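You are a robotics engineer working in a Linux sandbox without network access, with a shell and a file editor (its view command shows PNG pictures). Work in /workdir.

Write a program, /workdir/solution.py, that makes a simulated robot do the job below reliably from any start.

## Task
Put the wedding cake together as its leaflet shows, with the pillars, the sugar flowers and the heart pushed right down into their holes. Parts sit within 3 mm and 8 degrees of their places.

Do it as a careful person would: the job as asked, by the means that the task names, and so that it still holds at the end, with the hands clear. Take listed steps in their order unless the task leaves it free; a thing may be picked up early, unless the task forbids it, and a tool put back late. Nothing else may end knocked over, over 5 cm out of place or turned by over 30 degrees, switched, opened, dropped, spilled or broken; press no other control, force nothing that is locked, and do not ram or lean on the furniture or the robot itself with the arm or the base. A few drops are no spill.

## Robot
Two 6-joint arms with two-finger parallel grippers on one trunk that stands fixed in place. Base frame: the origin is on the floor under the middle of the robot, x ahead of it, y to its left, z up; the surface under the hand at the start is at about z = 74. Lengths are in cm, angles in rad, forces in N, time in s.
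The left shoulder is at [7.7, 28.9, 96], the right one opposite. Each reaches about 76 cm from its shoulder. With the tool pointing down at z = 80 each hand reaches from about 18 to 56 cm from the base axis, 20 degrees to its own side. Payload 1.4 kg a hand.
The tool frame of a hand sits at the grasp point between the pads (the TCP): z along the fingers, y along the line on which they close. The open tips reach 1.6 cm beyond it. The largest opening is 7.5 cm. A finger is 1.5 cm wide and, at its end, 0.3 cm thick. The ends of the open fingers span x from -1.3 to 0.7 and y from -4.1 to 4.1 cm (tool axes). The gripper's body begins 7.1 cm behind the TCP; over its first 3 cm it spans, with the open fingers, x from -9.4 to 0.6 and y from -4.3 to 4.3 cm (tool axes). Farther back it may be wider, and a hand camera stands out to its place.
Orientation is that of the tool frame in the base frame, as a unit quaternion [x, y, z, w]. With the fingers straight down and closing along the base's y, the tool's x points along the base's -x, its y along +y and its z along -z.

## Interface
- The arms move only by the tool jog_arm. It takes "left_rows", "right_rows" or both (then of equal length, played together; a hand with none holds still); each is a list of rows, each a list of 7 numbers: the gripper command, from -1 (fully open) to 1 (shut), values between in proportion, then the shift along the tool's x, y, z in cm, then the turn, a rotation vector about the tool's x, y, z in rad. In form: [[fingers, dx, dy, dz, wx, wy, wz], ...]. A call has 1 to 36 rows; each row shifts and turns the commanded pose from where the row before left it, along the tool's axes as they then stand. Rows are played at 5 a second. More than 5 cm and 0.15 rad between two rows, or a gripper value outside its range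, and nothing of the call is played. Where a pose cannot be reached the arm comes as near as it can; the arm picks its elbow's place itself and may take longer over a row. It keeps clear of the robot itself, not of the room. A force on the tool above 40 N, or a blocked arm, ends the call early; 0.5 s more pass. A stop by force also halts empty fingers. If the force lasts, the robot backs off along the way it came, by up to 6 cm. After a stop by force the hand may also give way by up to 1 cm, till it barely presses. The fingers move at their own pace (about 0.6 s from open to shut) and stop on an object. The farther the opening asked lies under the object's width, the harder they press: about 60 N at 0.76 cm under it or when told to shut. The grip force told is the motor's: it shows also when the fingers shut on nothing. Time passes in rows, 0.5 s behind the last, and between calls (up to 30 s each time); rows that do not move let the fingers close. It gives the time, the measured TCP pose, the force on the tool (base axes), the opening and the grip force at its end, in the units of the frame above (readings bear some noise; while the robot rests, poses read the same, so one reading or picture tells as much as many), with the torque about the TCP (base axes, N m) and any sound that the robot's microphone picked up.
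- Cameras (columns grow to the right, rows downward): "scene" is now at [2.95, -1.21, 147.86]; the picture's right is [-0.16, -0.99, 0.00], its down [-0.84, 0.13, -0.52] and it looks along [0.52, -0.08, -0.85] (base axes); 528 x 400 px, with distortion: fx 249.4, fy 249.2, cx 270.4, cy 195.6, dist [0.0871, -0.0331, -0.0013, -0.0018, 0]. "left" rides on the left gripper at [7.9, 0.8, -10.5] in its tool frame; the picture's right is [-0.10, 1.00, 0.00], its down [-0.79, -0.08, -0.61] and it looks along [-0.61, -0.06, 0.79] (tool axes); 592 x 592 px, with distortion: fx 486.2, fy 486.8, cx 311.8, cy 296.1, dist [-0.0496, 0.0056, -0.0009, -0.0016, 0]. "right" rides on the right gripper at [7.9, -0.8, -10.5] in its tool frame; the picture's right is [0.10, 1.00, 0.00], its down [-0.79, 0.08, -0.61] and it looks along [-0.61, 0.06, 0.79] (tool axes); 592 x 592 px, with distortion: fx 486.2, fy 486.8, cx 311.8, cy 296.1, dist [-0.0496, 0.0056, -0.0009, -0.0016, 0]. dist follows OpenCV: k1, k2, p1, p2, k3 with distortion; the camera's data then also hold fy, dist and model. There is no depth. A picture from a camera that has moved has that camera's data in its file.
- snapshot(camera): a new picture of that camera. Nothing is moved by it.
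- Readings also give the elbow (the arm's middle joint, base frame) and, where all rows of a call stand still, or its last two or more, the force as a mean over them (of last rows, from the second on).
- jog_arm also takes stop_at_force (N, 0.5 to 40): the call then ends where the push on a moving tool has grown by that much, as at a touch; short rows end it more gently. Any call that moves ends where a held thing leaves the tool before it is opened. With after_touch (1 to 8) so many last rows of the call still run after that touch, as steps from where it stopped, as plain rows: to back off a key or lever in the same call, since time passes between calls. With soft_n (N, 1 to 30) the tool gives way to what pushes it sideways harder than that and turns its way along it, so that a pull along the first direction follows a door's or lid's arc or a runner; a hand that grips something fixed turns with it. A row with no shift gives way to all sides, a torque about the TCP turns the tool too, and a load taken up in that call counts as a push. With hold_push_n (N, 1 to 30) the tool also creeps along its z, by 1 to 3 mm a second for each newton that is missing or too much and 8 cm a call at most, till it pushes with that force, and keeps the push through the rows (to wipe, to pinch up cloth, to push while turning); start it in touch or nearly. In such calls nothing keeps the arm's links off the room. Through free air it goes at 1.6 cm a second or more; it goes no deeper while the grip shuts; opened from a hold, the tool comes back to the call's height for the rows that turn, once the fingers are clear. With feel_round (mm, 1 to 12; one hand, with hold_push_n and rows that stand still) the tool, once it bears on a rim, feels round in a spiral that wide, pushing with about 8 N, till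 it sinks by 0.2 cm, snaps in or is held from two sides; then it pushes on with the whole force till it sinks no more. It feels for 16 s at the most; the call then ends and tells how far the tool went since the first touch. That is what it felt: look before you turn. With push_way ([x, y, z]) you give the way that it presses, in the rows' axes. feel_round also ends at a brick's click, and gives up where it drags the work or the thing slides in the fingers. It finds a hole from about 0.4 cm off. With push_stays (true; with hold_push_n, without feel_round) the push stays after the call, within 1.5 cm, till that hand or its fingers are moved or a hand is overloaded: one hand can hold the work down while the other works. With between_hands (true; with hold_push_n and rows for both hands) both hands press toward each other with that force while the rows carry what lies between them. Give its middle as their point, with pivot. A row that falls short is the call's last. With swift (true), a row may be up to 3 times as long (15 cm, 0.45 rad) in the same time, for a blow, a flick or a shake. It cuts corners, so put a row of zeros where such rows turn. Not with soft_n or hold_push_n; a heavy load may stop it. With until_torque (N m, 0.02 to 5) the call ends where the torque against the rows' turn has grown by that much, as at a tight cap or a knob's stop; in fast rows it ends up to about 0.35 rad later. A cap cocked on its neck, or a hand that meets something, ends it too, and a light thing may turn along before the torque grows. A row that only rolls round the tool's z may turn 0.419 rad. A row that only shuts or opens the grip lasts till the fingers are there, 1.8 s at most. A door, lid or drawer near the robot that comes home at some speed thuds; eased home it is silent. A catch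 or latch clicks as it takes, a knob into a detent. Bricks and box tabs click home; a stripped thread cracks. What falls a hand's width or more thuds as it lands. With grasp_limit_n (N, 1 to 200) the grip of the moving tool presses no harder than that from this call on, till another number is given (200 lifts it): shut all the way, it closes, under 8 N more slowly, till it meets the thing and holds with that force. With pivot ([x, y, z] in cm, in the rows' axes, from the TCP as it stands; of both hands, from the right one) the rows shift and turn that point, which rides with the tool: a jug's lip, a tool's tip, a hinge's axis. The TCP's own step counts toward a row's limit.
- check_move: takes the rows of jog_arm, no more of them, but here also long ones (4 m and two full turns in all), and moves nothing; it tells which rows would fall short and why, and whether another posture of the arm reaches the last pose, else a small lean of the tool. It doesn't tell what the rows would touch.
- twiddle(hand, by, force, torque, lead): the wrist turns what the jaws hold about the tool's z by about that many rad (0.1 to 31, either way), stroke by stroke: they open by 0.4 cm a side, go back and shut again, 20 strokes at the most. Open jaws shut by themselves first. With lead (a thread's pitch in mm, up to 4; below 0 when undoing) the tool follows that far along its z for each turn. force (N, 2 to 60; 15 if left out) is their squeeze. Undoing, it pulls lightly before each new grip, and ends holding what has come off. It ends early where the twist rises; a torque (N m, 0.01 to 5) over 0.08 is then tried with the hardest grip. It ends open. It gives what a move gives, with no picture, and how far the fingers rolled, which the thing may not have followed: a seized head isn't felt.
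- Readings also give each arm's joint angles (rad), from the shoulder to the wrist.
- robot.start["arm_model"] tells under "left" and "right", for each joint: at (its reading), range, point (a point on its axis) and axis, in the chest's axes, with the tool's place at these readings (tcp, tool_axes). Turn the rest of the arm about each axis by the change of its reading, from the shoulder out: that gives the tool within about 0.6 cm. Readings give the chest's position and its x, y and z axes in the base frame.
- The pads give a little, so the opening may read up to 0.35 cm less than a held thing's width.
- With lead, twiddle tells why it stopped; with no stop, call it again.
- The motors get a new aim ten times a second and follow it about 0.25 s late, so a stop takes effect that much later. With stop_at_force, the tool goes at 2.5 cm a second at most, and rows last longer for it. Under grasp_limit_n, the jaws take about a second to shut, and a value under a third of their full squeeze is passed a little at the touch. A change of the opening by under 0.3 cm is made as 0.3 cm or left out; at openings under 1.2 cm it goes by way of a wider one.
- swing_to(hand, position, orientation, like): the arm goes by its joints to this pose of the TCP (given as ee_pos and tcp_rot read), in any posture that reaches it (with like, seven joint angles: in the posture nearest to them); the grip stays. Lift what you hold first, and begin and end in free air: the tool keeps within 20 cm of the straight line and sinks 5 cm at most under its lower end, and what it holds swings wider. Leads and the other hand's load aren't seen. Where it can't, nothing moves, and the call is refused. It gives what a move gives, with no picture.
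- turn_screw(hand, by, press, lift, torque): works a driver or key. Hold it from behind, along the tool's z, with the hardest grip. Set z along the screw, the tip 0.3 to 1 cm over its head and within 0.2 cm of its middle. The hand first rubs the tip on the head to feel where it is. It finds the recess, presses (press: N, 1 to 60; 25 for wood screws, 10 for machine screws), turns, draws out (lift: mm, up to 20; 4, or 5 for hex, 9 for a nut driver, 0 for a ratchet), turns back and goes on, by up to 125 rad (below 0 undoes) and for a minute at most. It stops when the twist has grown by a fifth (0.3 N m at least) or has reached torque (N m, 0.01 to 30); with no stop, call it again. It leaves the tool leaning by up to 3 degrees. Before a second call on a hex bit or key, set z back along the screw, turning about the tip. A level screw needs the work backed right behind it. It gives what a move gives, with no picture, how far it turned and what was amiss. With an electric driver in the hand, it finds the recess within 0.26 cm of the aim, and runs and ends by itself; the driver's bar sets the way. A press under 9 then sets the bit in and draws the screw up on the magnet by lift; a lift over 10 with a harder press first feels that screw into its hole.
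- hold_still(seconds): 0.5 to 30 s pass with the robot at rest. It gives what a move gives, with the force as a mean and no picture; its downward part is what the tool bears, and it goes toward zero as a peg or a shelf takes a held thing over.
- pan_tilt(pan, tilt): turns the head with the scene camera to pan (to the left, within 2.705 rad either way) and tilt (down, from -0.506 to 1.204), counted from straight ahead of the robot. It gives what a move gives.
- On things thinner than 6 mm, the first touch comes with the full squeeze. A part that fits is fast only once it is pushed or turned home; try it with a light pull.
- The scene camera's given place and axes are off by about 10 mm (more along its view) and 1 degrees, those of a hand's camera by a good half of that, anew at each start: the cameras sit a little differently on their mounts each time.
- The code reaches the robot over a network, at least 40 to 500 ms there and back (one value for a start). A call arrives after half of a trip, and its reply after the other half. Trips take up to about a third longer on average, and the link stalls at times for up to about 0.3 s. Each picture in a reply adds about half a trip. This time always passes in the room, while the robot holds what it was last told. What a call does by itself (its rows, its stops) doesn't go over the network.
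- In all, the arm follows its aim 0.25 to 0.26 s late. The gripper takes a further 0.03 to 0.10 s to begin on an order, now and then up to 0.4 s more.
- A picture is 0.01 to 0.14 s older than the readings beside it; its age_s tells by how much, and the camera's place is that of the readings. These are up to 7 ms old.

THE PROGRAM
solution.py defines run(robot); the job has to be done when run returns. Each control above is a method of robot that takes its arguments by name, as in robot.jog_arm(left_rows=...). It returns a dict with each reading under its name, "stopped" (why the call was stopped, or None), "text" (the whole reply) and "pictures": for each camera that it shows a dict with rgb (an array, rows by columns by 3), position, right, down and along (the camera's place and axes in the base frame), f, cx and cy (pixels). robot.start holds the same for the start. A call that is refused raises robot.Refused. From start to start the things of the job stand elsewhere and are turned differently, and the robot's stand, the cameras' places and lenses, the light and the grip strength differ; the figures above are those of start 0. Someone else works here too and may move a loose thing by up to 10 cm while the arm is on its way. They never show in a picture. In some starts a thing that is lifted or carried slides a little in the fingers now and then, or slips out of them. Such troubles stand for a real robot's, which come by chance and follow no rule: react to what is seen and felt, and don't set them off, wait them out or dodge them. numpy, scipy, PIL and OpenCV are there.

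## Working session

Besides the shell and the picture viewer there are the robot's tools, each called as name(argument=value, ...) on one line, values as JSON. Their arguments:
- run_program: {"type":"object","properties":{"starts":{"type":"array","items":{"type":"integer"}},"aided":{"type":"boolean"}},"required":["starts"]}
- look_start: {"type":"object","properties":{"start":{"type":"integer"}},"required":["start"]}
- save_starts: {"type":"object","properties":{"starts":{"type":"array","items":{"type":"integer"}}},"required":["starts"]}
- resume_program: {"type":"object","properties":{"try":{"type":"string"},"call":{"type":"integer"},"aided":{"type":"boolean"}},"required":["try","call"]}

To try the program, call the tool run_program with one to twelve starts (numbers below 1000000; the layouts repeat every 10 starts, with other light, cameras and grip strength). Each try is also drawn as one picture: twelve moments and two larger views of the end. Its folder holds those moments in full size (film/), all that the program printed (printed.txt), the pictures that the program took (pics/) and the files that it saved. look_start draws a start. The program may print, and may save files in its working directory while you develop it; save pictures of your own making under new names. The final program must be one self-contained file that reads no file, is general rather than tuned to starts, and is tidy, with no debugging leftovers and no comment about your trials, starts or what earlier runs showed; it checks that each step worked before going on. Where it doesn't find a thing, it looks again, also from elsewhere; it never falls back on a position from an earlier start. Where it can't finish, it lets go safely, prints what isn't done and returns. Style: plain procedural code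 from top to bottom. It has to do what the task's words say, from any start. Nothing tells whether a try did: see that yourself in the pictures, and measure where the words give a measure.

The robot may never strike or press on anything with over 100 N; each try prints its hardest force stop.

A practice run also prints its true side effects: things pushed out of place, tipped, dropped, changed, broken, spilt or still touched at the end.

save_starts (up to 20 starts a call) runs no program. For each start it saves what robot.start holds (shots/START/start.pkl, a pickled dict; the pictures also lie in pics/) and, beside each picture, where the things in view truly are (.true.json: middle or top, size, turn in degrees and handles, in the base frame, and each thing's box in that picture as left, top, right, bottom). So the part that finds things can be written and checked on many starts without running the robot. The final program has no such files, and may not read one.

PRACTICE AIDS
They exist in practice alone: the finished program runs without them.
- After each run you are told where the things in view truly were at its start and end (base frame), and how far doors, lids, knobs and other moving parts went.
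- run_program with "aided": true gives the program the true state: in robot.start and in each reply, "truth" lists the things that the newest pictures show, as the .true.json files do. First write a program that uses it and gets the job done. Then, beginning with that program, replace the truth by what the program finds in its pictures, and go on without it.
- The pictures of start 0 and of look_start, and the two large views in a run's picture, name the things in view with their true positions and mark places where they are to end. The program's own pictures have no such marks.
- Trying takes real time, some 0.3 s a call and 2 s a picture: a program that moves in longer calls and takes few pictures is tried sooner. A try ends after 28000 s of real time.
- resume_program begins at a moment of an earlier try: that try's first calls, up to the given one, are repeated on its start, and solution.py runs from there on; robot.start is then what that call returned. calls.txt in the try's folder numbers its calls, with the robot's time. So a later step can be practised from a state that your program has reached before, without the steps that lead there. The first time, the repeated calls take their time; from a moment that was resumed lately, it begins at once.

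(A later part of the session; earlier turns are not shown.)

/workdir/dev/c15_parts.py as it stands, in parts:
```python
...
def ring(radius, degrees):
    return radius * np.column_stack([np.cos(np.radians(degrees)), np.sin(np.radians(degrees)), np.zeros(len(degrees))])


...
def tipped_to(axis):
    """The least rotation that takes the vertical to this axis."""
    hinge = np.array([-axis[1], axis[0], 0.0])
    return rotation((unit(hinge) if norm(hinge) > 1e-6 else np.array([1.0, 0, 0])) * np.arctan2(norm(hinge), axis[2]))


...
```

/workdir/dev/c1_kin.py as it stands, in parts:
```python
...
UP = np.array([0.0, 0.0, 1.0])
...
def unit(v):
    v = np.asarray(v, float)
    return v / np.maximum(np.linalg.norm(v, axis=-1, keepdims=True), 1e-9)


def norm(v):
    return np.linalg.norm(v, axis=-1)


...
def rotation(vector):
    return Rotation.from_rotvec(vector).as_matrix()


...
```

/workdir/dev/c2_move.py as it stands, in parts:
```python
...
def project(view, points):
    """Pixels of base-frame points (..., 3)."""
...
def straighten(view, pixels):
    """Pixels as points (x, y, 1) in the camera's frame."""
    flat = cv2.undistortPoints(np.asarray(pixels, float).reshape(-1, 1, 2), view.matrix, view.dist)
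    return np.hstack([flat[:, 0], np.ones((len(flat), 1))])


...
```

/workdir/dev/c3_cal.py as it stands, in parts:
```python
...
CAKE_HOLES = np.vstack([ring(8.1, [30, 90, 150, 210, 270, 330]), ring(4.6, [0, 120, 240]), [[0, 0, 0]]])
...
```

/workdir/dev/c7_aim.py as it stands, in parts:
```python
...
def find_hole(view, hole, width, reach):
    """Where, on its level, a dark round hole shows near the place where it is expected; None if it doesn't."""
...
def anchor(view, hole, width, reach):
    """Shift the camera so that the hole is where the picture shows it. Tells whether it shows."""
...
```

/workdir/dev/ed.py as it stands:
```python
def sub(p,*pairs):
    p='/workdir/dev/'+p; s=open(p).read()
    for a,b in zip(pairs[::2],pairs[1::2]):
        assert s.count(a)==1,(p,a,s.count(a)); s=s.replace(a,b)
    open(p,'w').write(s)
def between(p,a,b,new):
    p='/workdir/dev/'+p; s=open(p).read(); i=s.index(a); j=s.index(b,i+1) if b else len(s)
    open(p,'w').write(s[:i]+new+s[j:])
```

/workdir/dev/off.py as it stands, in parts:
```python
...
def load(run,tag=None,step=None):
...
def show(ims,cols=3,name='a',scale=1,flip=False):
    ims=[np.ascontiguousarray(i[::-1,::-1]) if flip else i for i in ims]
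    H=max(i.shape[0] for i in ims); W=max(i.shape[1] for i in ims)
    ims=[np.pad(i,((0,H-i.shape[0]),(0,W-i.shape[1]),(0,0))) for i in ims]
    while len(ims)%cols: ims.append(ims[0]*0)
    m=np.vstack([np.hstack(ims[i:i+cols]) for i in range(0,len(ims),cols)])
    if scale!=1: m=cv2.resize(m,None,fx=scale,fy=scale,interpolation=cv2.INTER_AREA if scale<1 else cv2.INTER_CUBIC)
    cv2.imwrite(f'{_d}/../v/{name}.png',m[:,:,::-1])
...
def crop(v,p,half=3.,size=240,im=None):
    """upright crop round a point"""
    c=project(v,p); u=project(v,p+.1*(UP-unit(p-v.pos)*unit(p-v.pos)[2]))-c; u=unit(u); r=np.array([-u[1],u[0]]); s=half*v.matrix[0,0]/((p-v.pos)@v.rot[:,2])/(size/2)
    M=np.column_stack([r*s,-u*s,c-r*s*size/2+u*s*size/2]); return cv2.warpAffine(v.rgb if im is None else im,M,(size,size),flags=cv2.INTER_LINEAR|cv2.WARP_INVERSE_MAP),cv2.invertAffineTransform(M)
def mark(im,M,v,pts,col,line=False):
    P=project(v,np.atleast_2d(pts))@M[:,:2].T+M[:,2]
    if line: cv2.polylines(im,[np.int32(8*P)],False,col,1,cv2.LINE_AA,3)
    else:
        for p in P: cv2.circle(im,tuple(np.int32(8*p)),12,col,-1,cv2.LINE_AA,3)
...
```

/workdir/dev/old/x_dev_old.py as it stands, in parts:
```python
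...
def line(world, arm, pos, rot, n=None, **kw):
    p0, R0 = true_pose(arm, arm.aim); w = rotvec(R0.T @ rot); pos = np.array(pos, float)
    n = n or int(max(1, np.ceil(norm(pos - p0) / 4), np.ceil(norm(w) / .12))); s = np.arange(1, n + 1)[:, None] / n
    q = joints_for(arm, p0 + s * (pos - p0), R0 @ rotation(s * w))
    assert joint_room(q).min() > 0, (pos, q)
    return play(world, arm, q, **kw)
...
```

View /workdir/v/a.png

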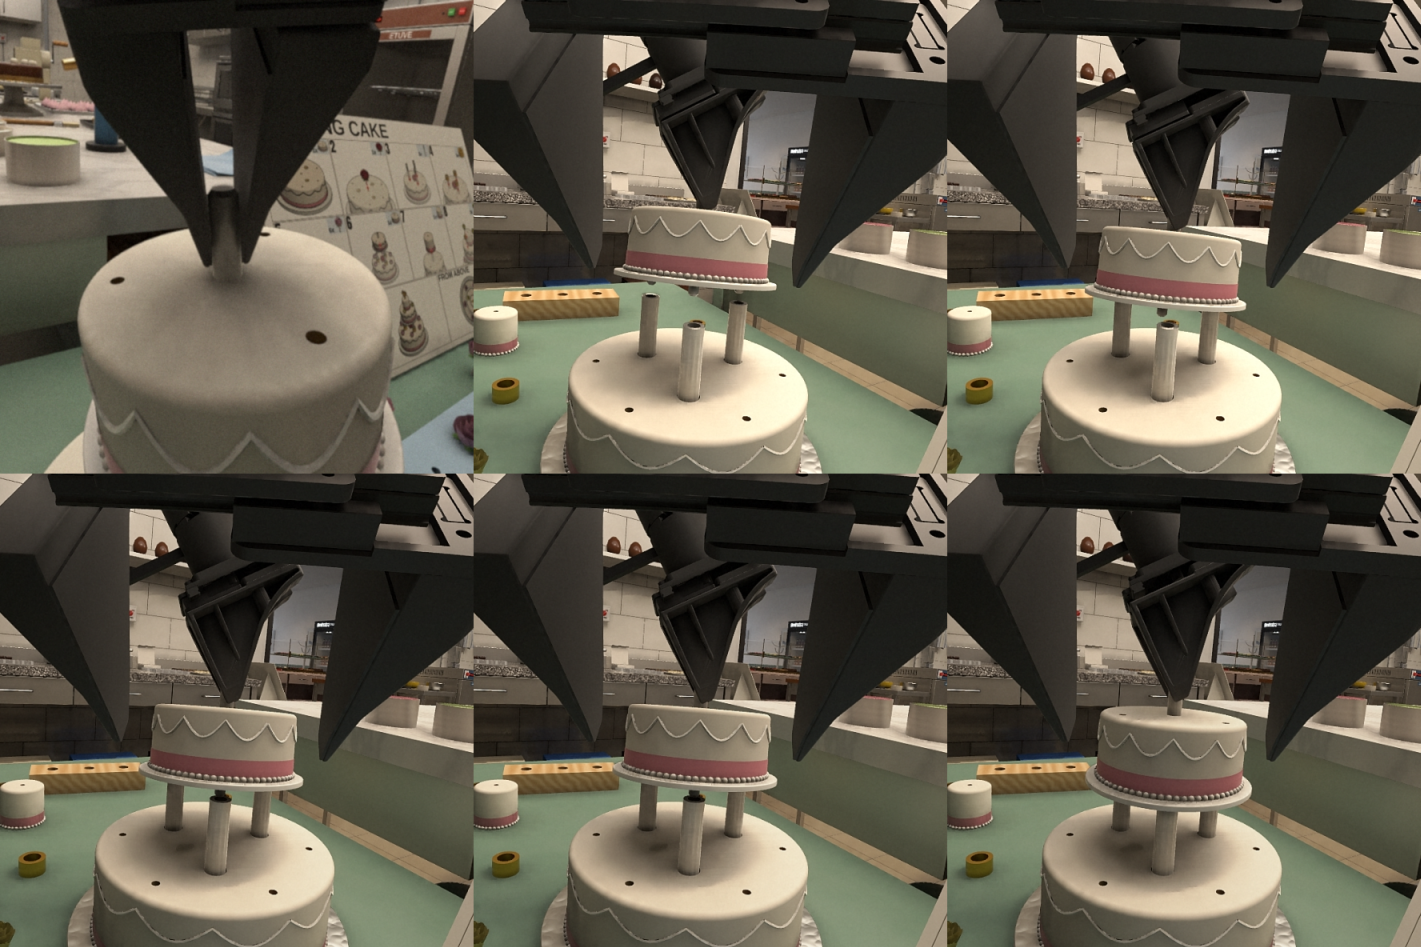

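```bash
cd /workdir; dev/o <<'E'
V=load('024_start3'); v=V[1]
C0=np.array([45.5,-5,82.2]); ims=[]
H=CAKE_HOLES[:6]+C0
print([find_hole(v,h,.6,1.) is not None and find_hole(v,h,.6,1.)-h for h in H]); anchor(v,H[3],.6,1.)
ax=ring(1,[60])[0]; T=rotation(np.cross(UP,ax)*np.radians(9)); c=np.array([46.1,-3.9,93.6]); foot=c-4.75*T[:,2]
im,M=crop(v,C0+7*UP,8.5,900)
mark(im,M,v,foot+ring(4.6,[0,120,240])@T.T,(255,0,0)); mark(im,M,v,foot+ring(3.72,[0,120,240])@T.T,(0,0,255)); mark(im,M,v,C0+5.5*UP+ring(4.6,[0,120,240]),(0,255,0))
for h,r in ((1,6.9),(1.4,6.9),(6.5,6.1)): mark(im,M,v,foot+(ring(r,np.arange(0,361,5))+h*UP)@T.T,(255,255,0),True)
show([im],1)
E
```

```text
[False, False, array([-0.21,  0.08,  0.  ]), array([-0.14,  0.04,  0.  ]), array([-0.2 , -0.02,  0.  ]), array([-0.42, -0.12, -0.  ])]
```

View /workdir/v/a.png

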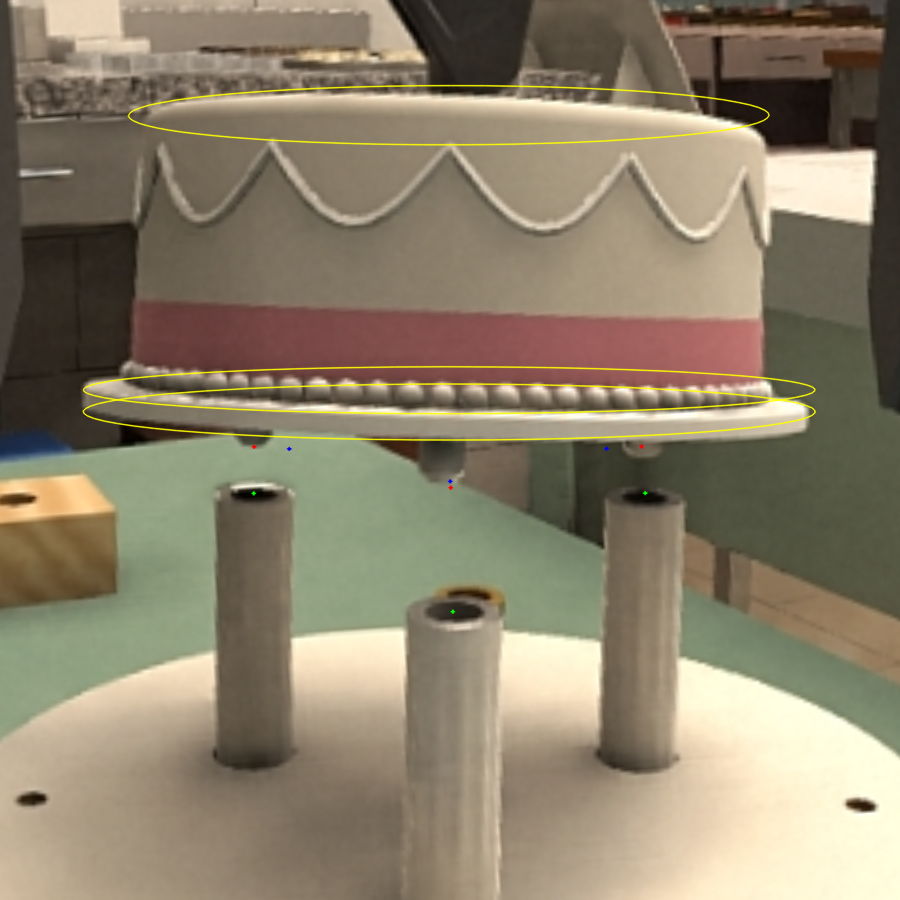

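```bash
cd /workdir; cp dev/c7_aim.py dev/old/c7_old.py; python3 - <<'E'
exec(open('/workdir/dev/ed.py').read())
between('c7_aim.py','def anchor',None,'''def anchor(view, holes, width):
    """Shift the camera so that these holes are where the picture shows them. Tells whether any of them shows."""
    shifts = []
    for hole in holes:
        seen = find_hole(view, hole, width, 0.9) if view.pos[2] > hole[2] + 2.5 else None
        if seen is not None:
            ray = unit(seen - view.pos)
            shifts.append(hole - seen - ray * ((hole - seen) @ ray))
    if shifts:
        typical = min(shifts, key=lambda shift: norm(shifts - shift).sum() + 0.5 * norm(shift))
        view.pos = view.pos + np.mean([shift for shift in shifts if norm(shift - typical) < 0.25], 0)
    return bool(shifts)


def outline_of(view, foot, axis, profile):
    """Pixels along the outline of a body of revolution, but for its top, and the outline's direction at each."""
    circles = np.vstack([ring(radius, np.arange(0, 360, 6)) + height * UP for height, radius in profile])
    pixels = project(view, foot + circles @ tipped_to(axis).T)
    starts = cv2.convexHull(np.float32(pixels), returnPoints=False)[:, 0]
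    ends = np.roll(starts, -1)
    sides = pixels[ends] - pixels[starts]
    lengths = norm(sides) * (np.minimum(starts, ends) < len(pixels) - 60) * np.where(np.maximum(starts, ends) < 60, 1.7, 1)
    marks = np.linspace(0, lengths.sum(), 122)[1:-1]
    which = np.searchsorted(np.cumsum(lengths), marks)
    share = (np.cumsum(lengths)[which] - marks) / lengths[which]
    return pixels[ends[which]] - share[:, None] * sides[which], np.arctan2(*sides[which].T[::-1])


def trace(view, foot, axis, profile, reach, tilts):
    """Find such an outline near where it is expected: its shift across the line of sight, its axis, and how clear it is."""
    ray = unit(foot - view.pos)
    slack, centre = int(reach * view.matrix[0, 0] / norm(foot - view.pos)) + 2, project(view, foot)
    logs = cv2.GaussianBlur(np.log(view.rgb + np.float32(10)), (0, 0), 0.8)
    down, right = np.gradient(logs, axis=(0, 1))
    edges = [np.pad(np.sqrt(norm(down * np.cos(angle) - right * np.sin(angle)).clip(0, 0.12)), 2 * slack + 1, constant_values=0.08)
             for angle in np.arange(8) * np.pi / 8]
    axes = rotation(np.outer(tilts, ray)) @ axis
    scores = np.zeros((len(axes), 2 * slack + 1, 2 * slack + 1))
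    for score, trial in zip(scores, axes):
        pixels, angles = outline_of(view, foot, trial, profile)
        for (column, row), angle in zip(np.rint(pixels + slack + 1).clip(0, 593 + 2 * slack).astype(int), angles):
            score += edges[int(round(angle * 8 / np.pi)) % 8][row:row + len(score), column:column + len(score)] / len(pixels)
    steps = np.stack(np.meshgrid(*[np.arange(-slack, slack + 1)] * 2), -1)
    scores -= 0.015 * (norm(steps) / slack) ** 2 + 0.25 * np.asarray(tilts)[:, None, None] ** 2
    best = np.unravel_index(scores.argmax(), scores.shape)
    near = norm(steps - steps[best[1:]])
    weights = np.maximum(scores - scores[best] + 0.012, 0) * (near < 4)
    seen = unit(straighten(view, centre + (weights[..., None] * steps).sum((0, 1, 2)) / weights.sum())[0] @ view.rot.T)
    return view.pos + seen * norm(foot - view.pos) - foot, unit(weights.sum((1, 2)) @ axes), scores[best] - np.median(scores)
''')
E
dev/o <<'E'
import time
STEM=((0,.15),(.12,.25),(1.4,.25)); PIL=((0,.52),(.6,.8),(3.5,.8))
V=load('034_start32','stem')[:14]+load('035_start32','stem')
ims=[]; t0=time.time()
for v in V:
    P=STEM if v.radius<.5 else PIL; f,a=v.guess
    s,ax,c=trace(v,f,a,P,1.0,np.arange(-.2,.21,.025))
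    im,M=crop(v,v.hole+(1+v.radius)*UP,1.6+2*v.radius,175)
    px,_=outline_of(v,f+s,ax,P)
    for p in (px@M[:,:2].T+M[:,2])[::3]: cv2.circle(im,tuple(np.int32(8*p)),5,(255,0,0),-1,cv2.LINE_AA,3)
    d=v.line[0]-f-s; r=unit(f-v.pos); sd=unit(np.cross(a,r))
    cv2.putText(im,'%s c%.2f d%.2f %.2f'%(v.hand[0],c,d@sd,d@np.cross(r,sd)),(2,12),0,.42,(0,0,255)); ims.append(im)
print((time.time()-t0)/len(V))
show(ims,8)
E
```

```text
0.11552271327456913
```

View /workdir/v/a.png

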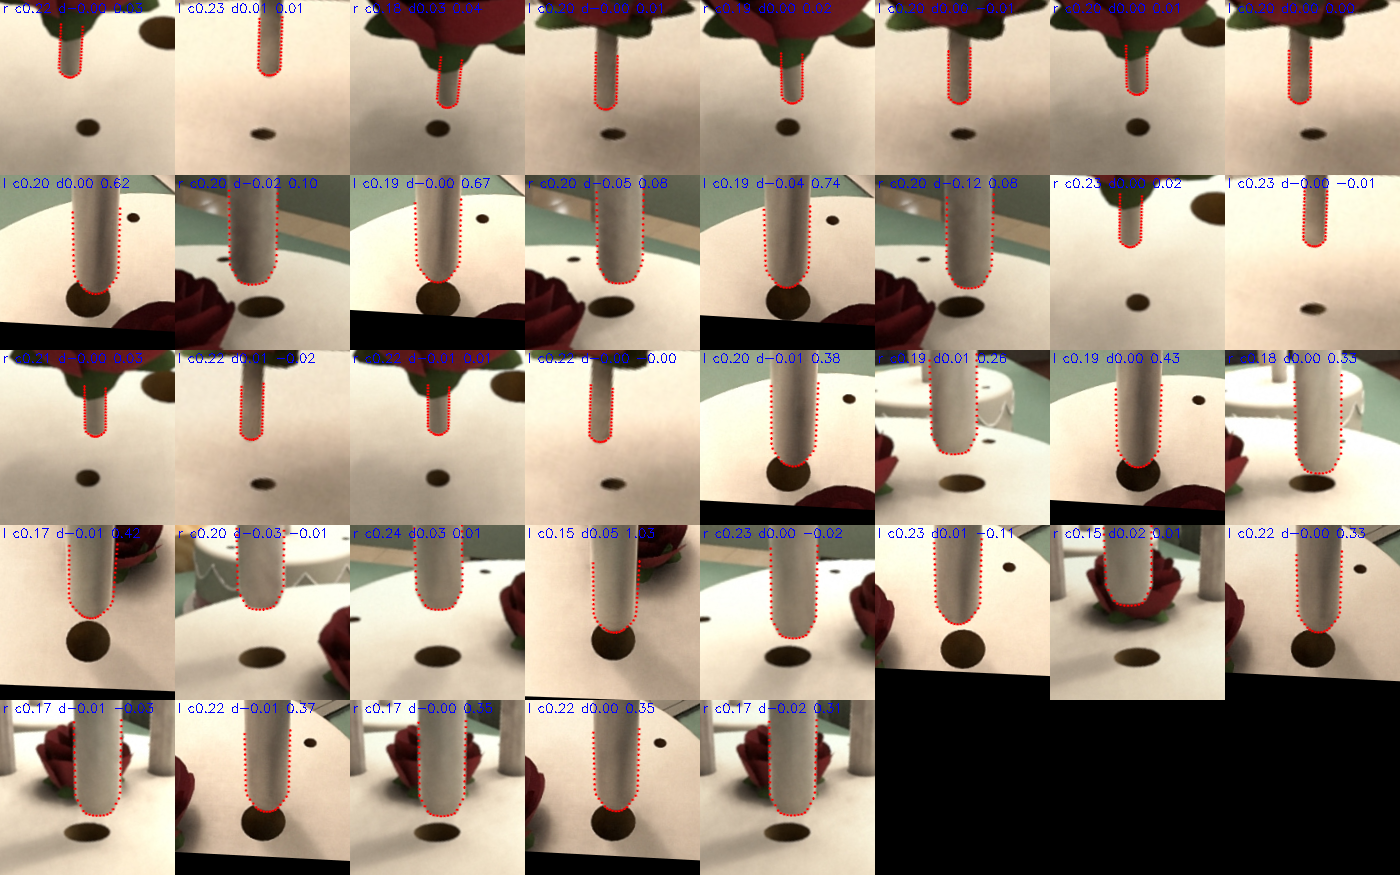

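```bash
cd /workdir; grep -l "top cake" runs/02*/solution.py; grep -h "PECK top" runs/02*/log.txt | cut -c1-150 | head -14; for f in dev/old/e2[12].py; do cut -c1-330 $f; done; cut -c1-160 runs/029_start3/printed.txt | head; grep -h "top cake\|^open\|^left\|^pushed\|^nest" runs/02[89]*/log.txt | cut -c1-150 | head -20
```

```text
runs/028_start3/solution.py
PECK top cake tier aim [-0.01  0.  ] 0.010 tip [ 0.1 -0.1 -0.1] tilt 2 gap 4.720 3.600 out
PECK top cake tier aim [-0.38  0.25] 0.450 tip [-0.1  0.3 -0.1] tilt 0 gap 4.720 4.000 out
PECK top cake tier aim [0.03 0.08] 0.090 tip [ 0.   0.1 -0.1] tilt 2 gap 4.720 3.400 out
PECK top cake tier aim [-0.09  0.19] 0.210 tip [ 0.3 -0.1 -0.1] tilt 1 gap 4.720 4.200 out
PECK top cake tier aim [-0.08 -0.15] 0.170 tip [ 0.1 -0.1 -0.1] tilt 2 gap 4.720 3.700 out
PECK top cake tier aim [ 0.23 -0.04] 0.230 tip [ 0.1  0.  -0.1] tilt 1 gap 4.720 3.400 out
PECK top cake tier aim [0.01 0.07] 0.070 tip [ 0.1  0.  -0.1] tilt 1 gap 4.720 3.600 out
def run(robot):
    w, L, R = restore(robot, '006_start3'); start3(w); holes = cake_holes(w.cake)
    for thing, hole in zip(w.things[:3], holes[[8, 6, 7]]): thing.foot = np.array([*hole[:2], 75.2])
    w.things[6].foot = np.array([45.5, -5, 86.7]); top, bud, heart = w.things[7], w.things[13], w.things[15]
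    slide(w, L, L.pos + [-5, 8, 3], L.rot)
    name = 'top cake tier'; target = np.array([45.5, -5, 96.2]); dev_pick(w, L, top, .7, 5); state(w, L, name, L.pos, 'lifted')
    mid = w.things[6]; w.things[6] = make_thing(part_kind('x', 1, MIDDLE_TIER.shape[:3], *[0] * 5), mid.foot)
    rot = peck_test(w, L, R, name, 2.6, target, (0, .1, .15, .2, .25, .3, 0), np.arange(-1.2, 0, .2)); dev_home(w, L, R, name, target, rot, 2.5); park(w, L)
    name = 'sugar rosebud'; target = np.array([45.5, -5, 93.4]) + ring(4.5, [300])[0]; dev_pick(w, R, bud, .7, 5); state(w, R, name, R.pos, 'lifted')
    rot = peck_test(w, R, L, name, 2.05, target, (0, .15, .2, 0), np.arange(-.4, 1.4, .2)); dev_home(w, R, L, name, target, rot, 2.6); park(w, L)
    name = 'heart topper'; target = np.array([45.5, -5, 98.6]); dev_pick(w, R, heart, .8, 5, np.array([0.])); state(w, R, name, R.pos, 'lifted')
    rot = peck_test(w, R, L, name, 2.8, target, (0, .15, .2, 0), 0.); dev_home(w, R, L, name, target, rot, 1.8)
def run(robot):
    w = begin(robot); rng = np.random.default_rng(1); out = []
    L, R = w.arms['left'], w.arms['right']; park(w, R)
    while len(out) < 260:
        rot = leaning(rng.uniform(-2, 2), rng.uniform(-.6, 1.1)); p = rng.uniform([15, 0, 75], [36, 55, 102]); q = nominal_joints(L, p, rot)
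        if not joint_room(q) > .04: continue
        m, r = arm_balls(L, q, 7.5); hand = slice(0, -4)
        if (distance_to([PLATFORM], m[hand]) - r[hand]).min() < -1 or min((distance_to([PLATFORM, (*L.base[:2], 0, 0, 0, 6, 103)], m[hand] + [0, 0, 0]) - r[hand])[(m[hand, 2] > 80)].min(), 99) > 6: continue
        p0, r0 = chain(L, L.aim)[:2]
        reply = robot.check_move(left_rows=[[-1, *map(float, r0.T @ (p - p0)), *map(float, rotvec(r0.T @ rot))]])
        out.append((q, reply['text']))
    pickle.dump(out, open('body.pkl', 'wb'))
PECK top cake tier aim [-0.01  0.  ] 0.010 tip [ 0.1 -0.1 -0.1] tilt 2 gap 4.720 3.600 out
PECK top cake tier aim [-0.38  0.25] 0.450 tip [-0.1  0.3 -0.1] tilt 0 gap 4.720 4.000 out
PECK top cake tier aim [0.03 0.08] 0.090 tip [ 0.   0.1 -0.1] tilt 2 gap 4.720 3.400 out
PECK top cake tier aim [-0.09  0.19] 0.210 tip [ 0.3 -0.1 -0.1] tilt 1 gap 4.720 4.200 out
PECK top cake tier aim [-0.08 -0.15] 0.170 tip [ 0.1 -0.1 -0.1] tilt 2 gap 4.720 3.700 out
PECK top cake tier aim [ 0.23 -0.04] 0.230 tip [ 0.1  0.  -0.1] tilt 1 gap 4.720 3.400 out
PECK top cake tier aim [0.01 0.07] 0.070 tip [ 0.1  0.  -0.1] tilt 1 gap 4.720 3.600 out
pushed t 386.500 tcp [46.28 -5.66 98.52] obj [46.1 -5.6 98.2] tilt 17 yaw -143.000 in tool [ 0.35 -0.09  0.12] gap 5.200 gf 8.800 F [ 0.9 -1.   2.7]
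open t 388.100 tcp [46.27 -5.6  98.5 ] obj [45.5 -5.1 95.9] tilt 0 yaw -125.000 in tool [ 2.41 -0.2   1.31] gap 5.970 gf 0.100 F [ 0.6 -0.1  0.6]
left t 389.900 tcp [ 44.55  -3.82 101.1 ] obj [45.5 -5.1 95.9] tilt 0 yaw -125.000 in tool [ 2.36 -0.13  4.9 ] gap 5.970 gf 0.100 F [ 0.4 -0.3  0. ]
pushed t 533.300 tcp [ 19.16 -39.48  75.11] obj [ 41.6 -50.2  76. ] tilt 0 yaw -54.000 in tool [-20.04  -8.73  11.89] gap 0.000 gf 10.100 F [-0.4 -0.4
open t 534.900 tcp [ 19.14 -39.46  75.12] obj [ 41.6 -50.2  76. ] tilt 0 yaw -54.000 in tool [-20.09  -8.66  11.92] gap 3.300 gf 0.100 F [ 0.2 -0.9 -0
left t 536.800 tcp [ 16.6  -41.52  74.51] obj [28.7 -4.  76.1] tilt 2 yaw -23.000 in tool [20.55 11.25 31.74] gap 3.300 gf 0.000 F [-0.2 -0.1 -0.8]
```

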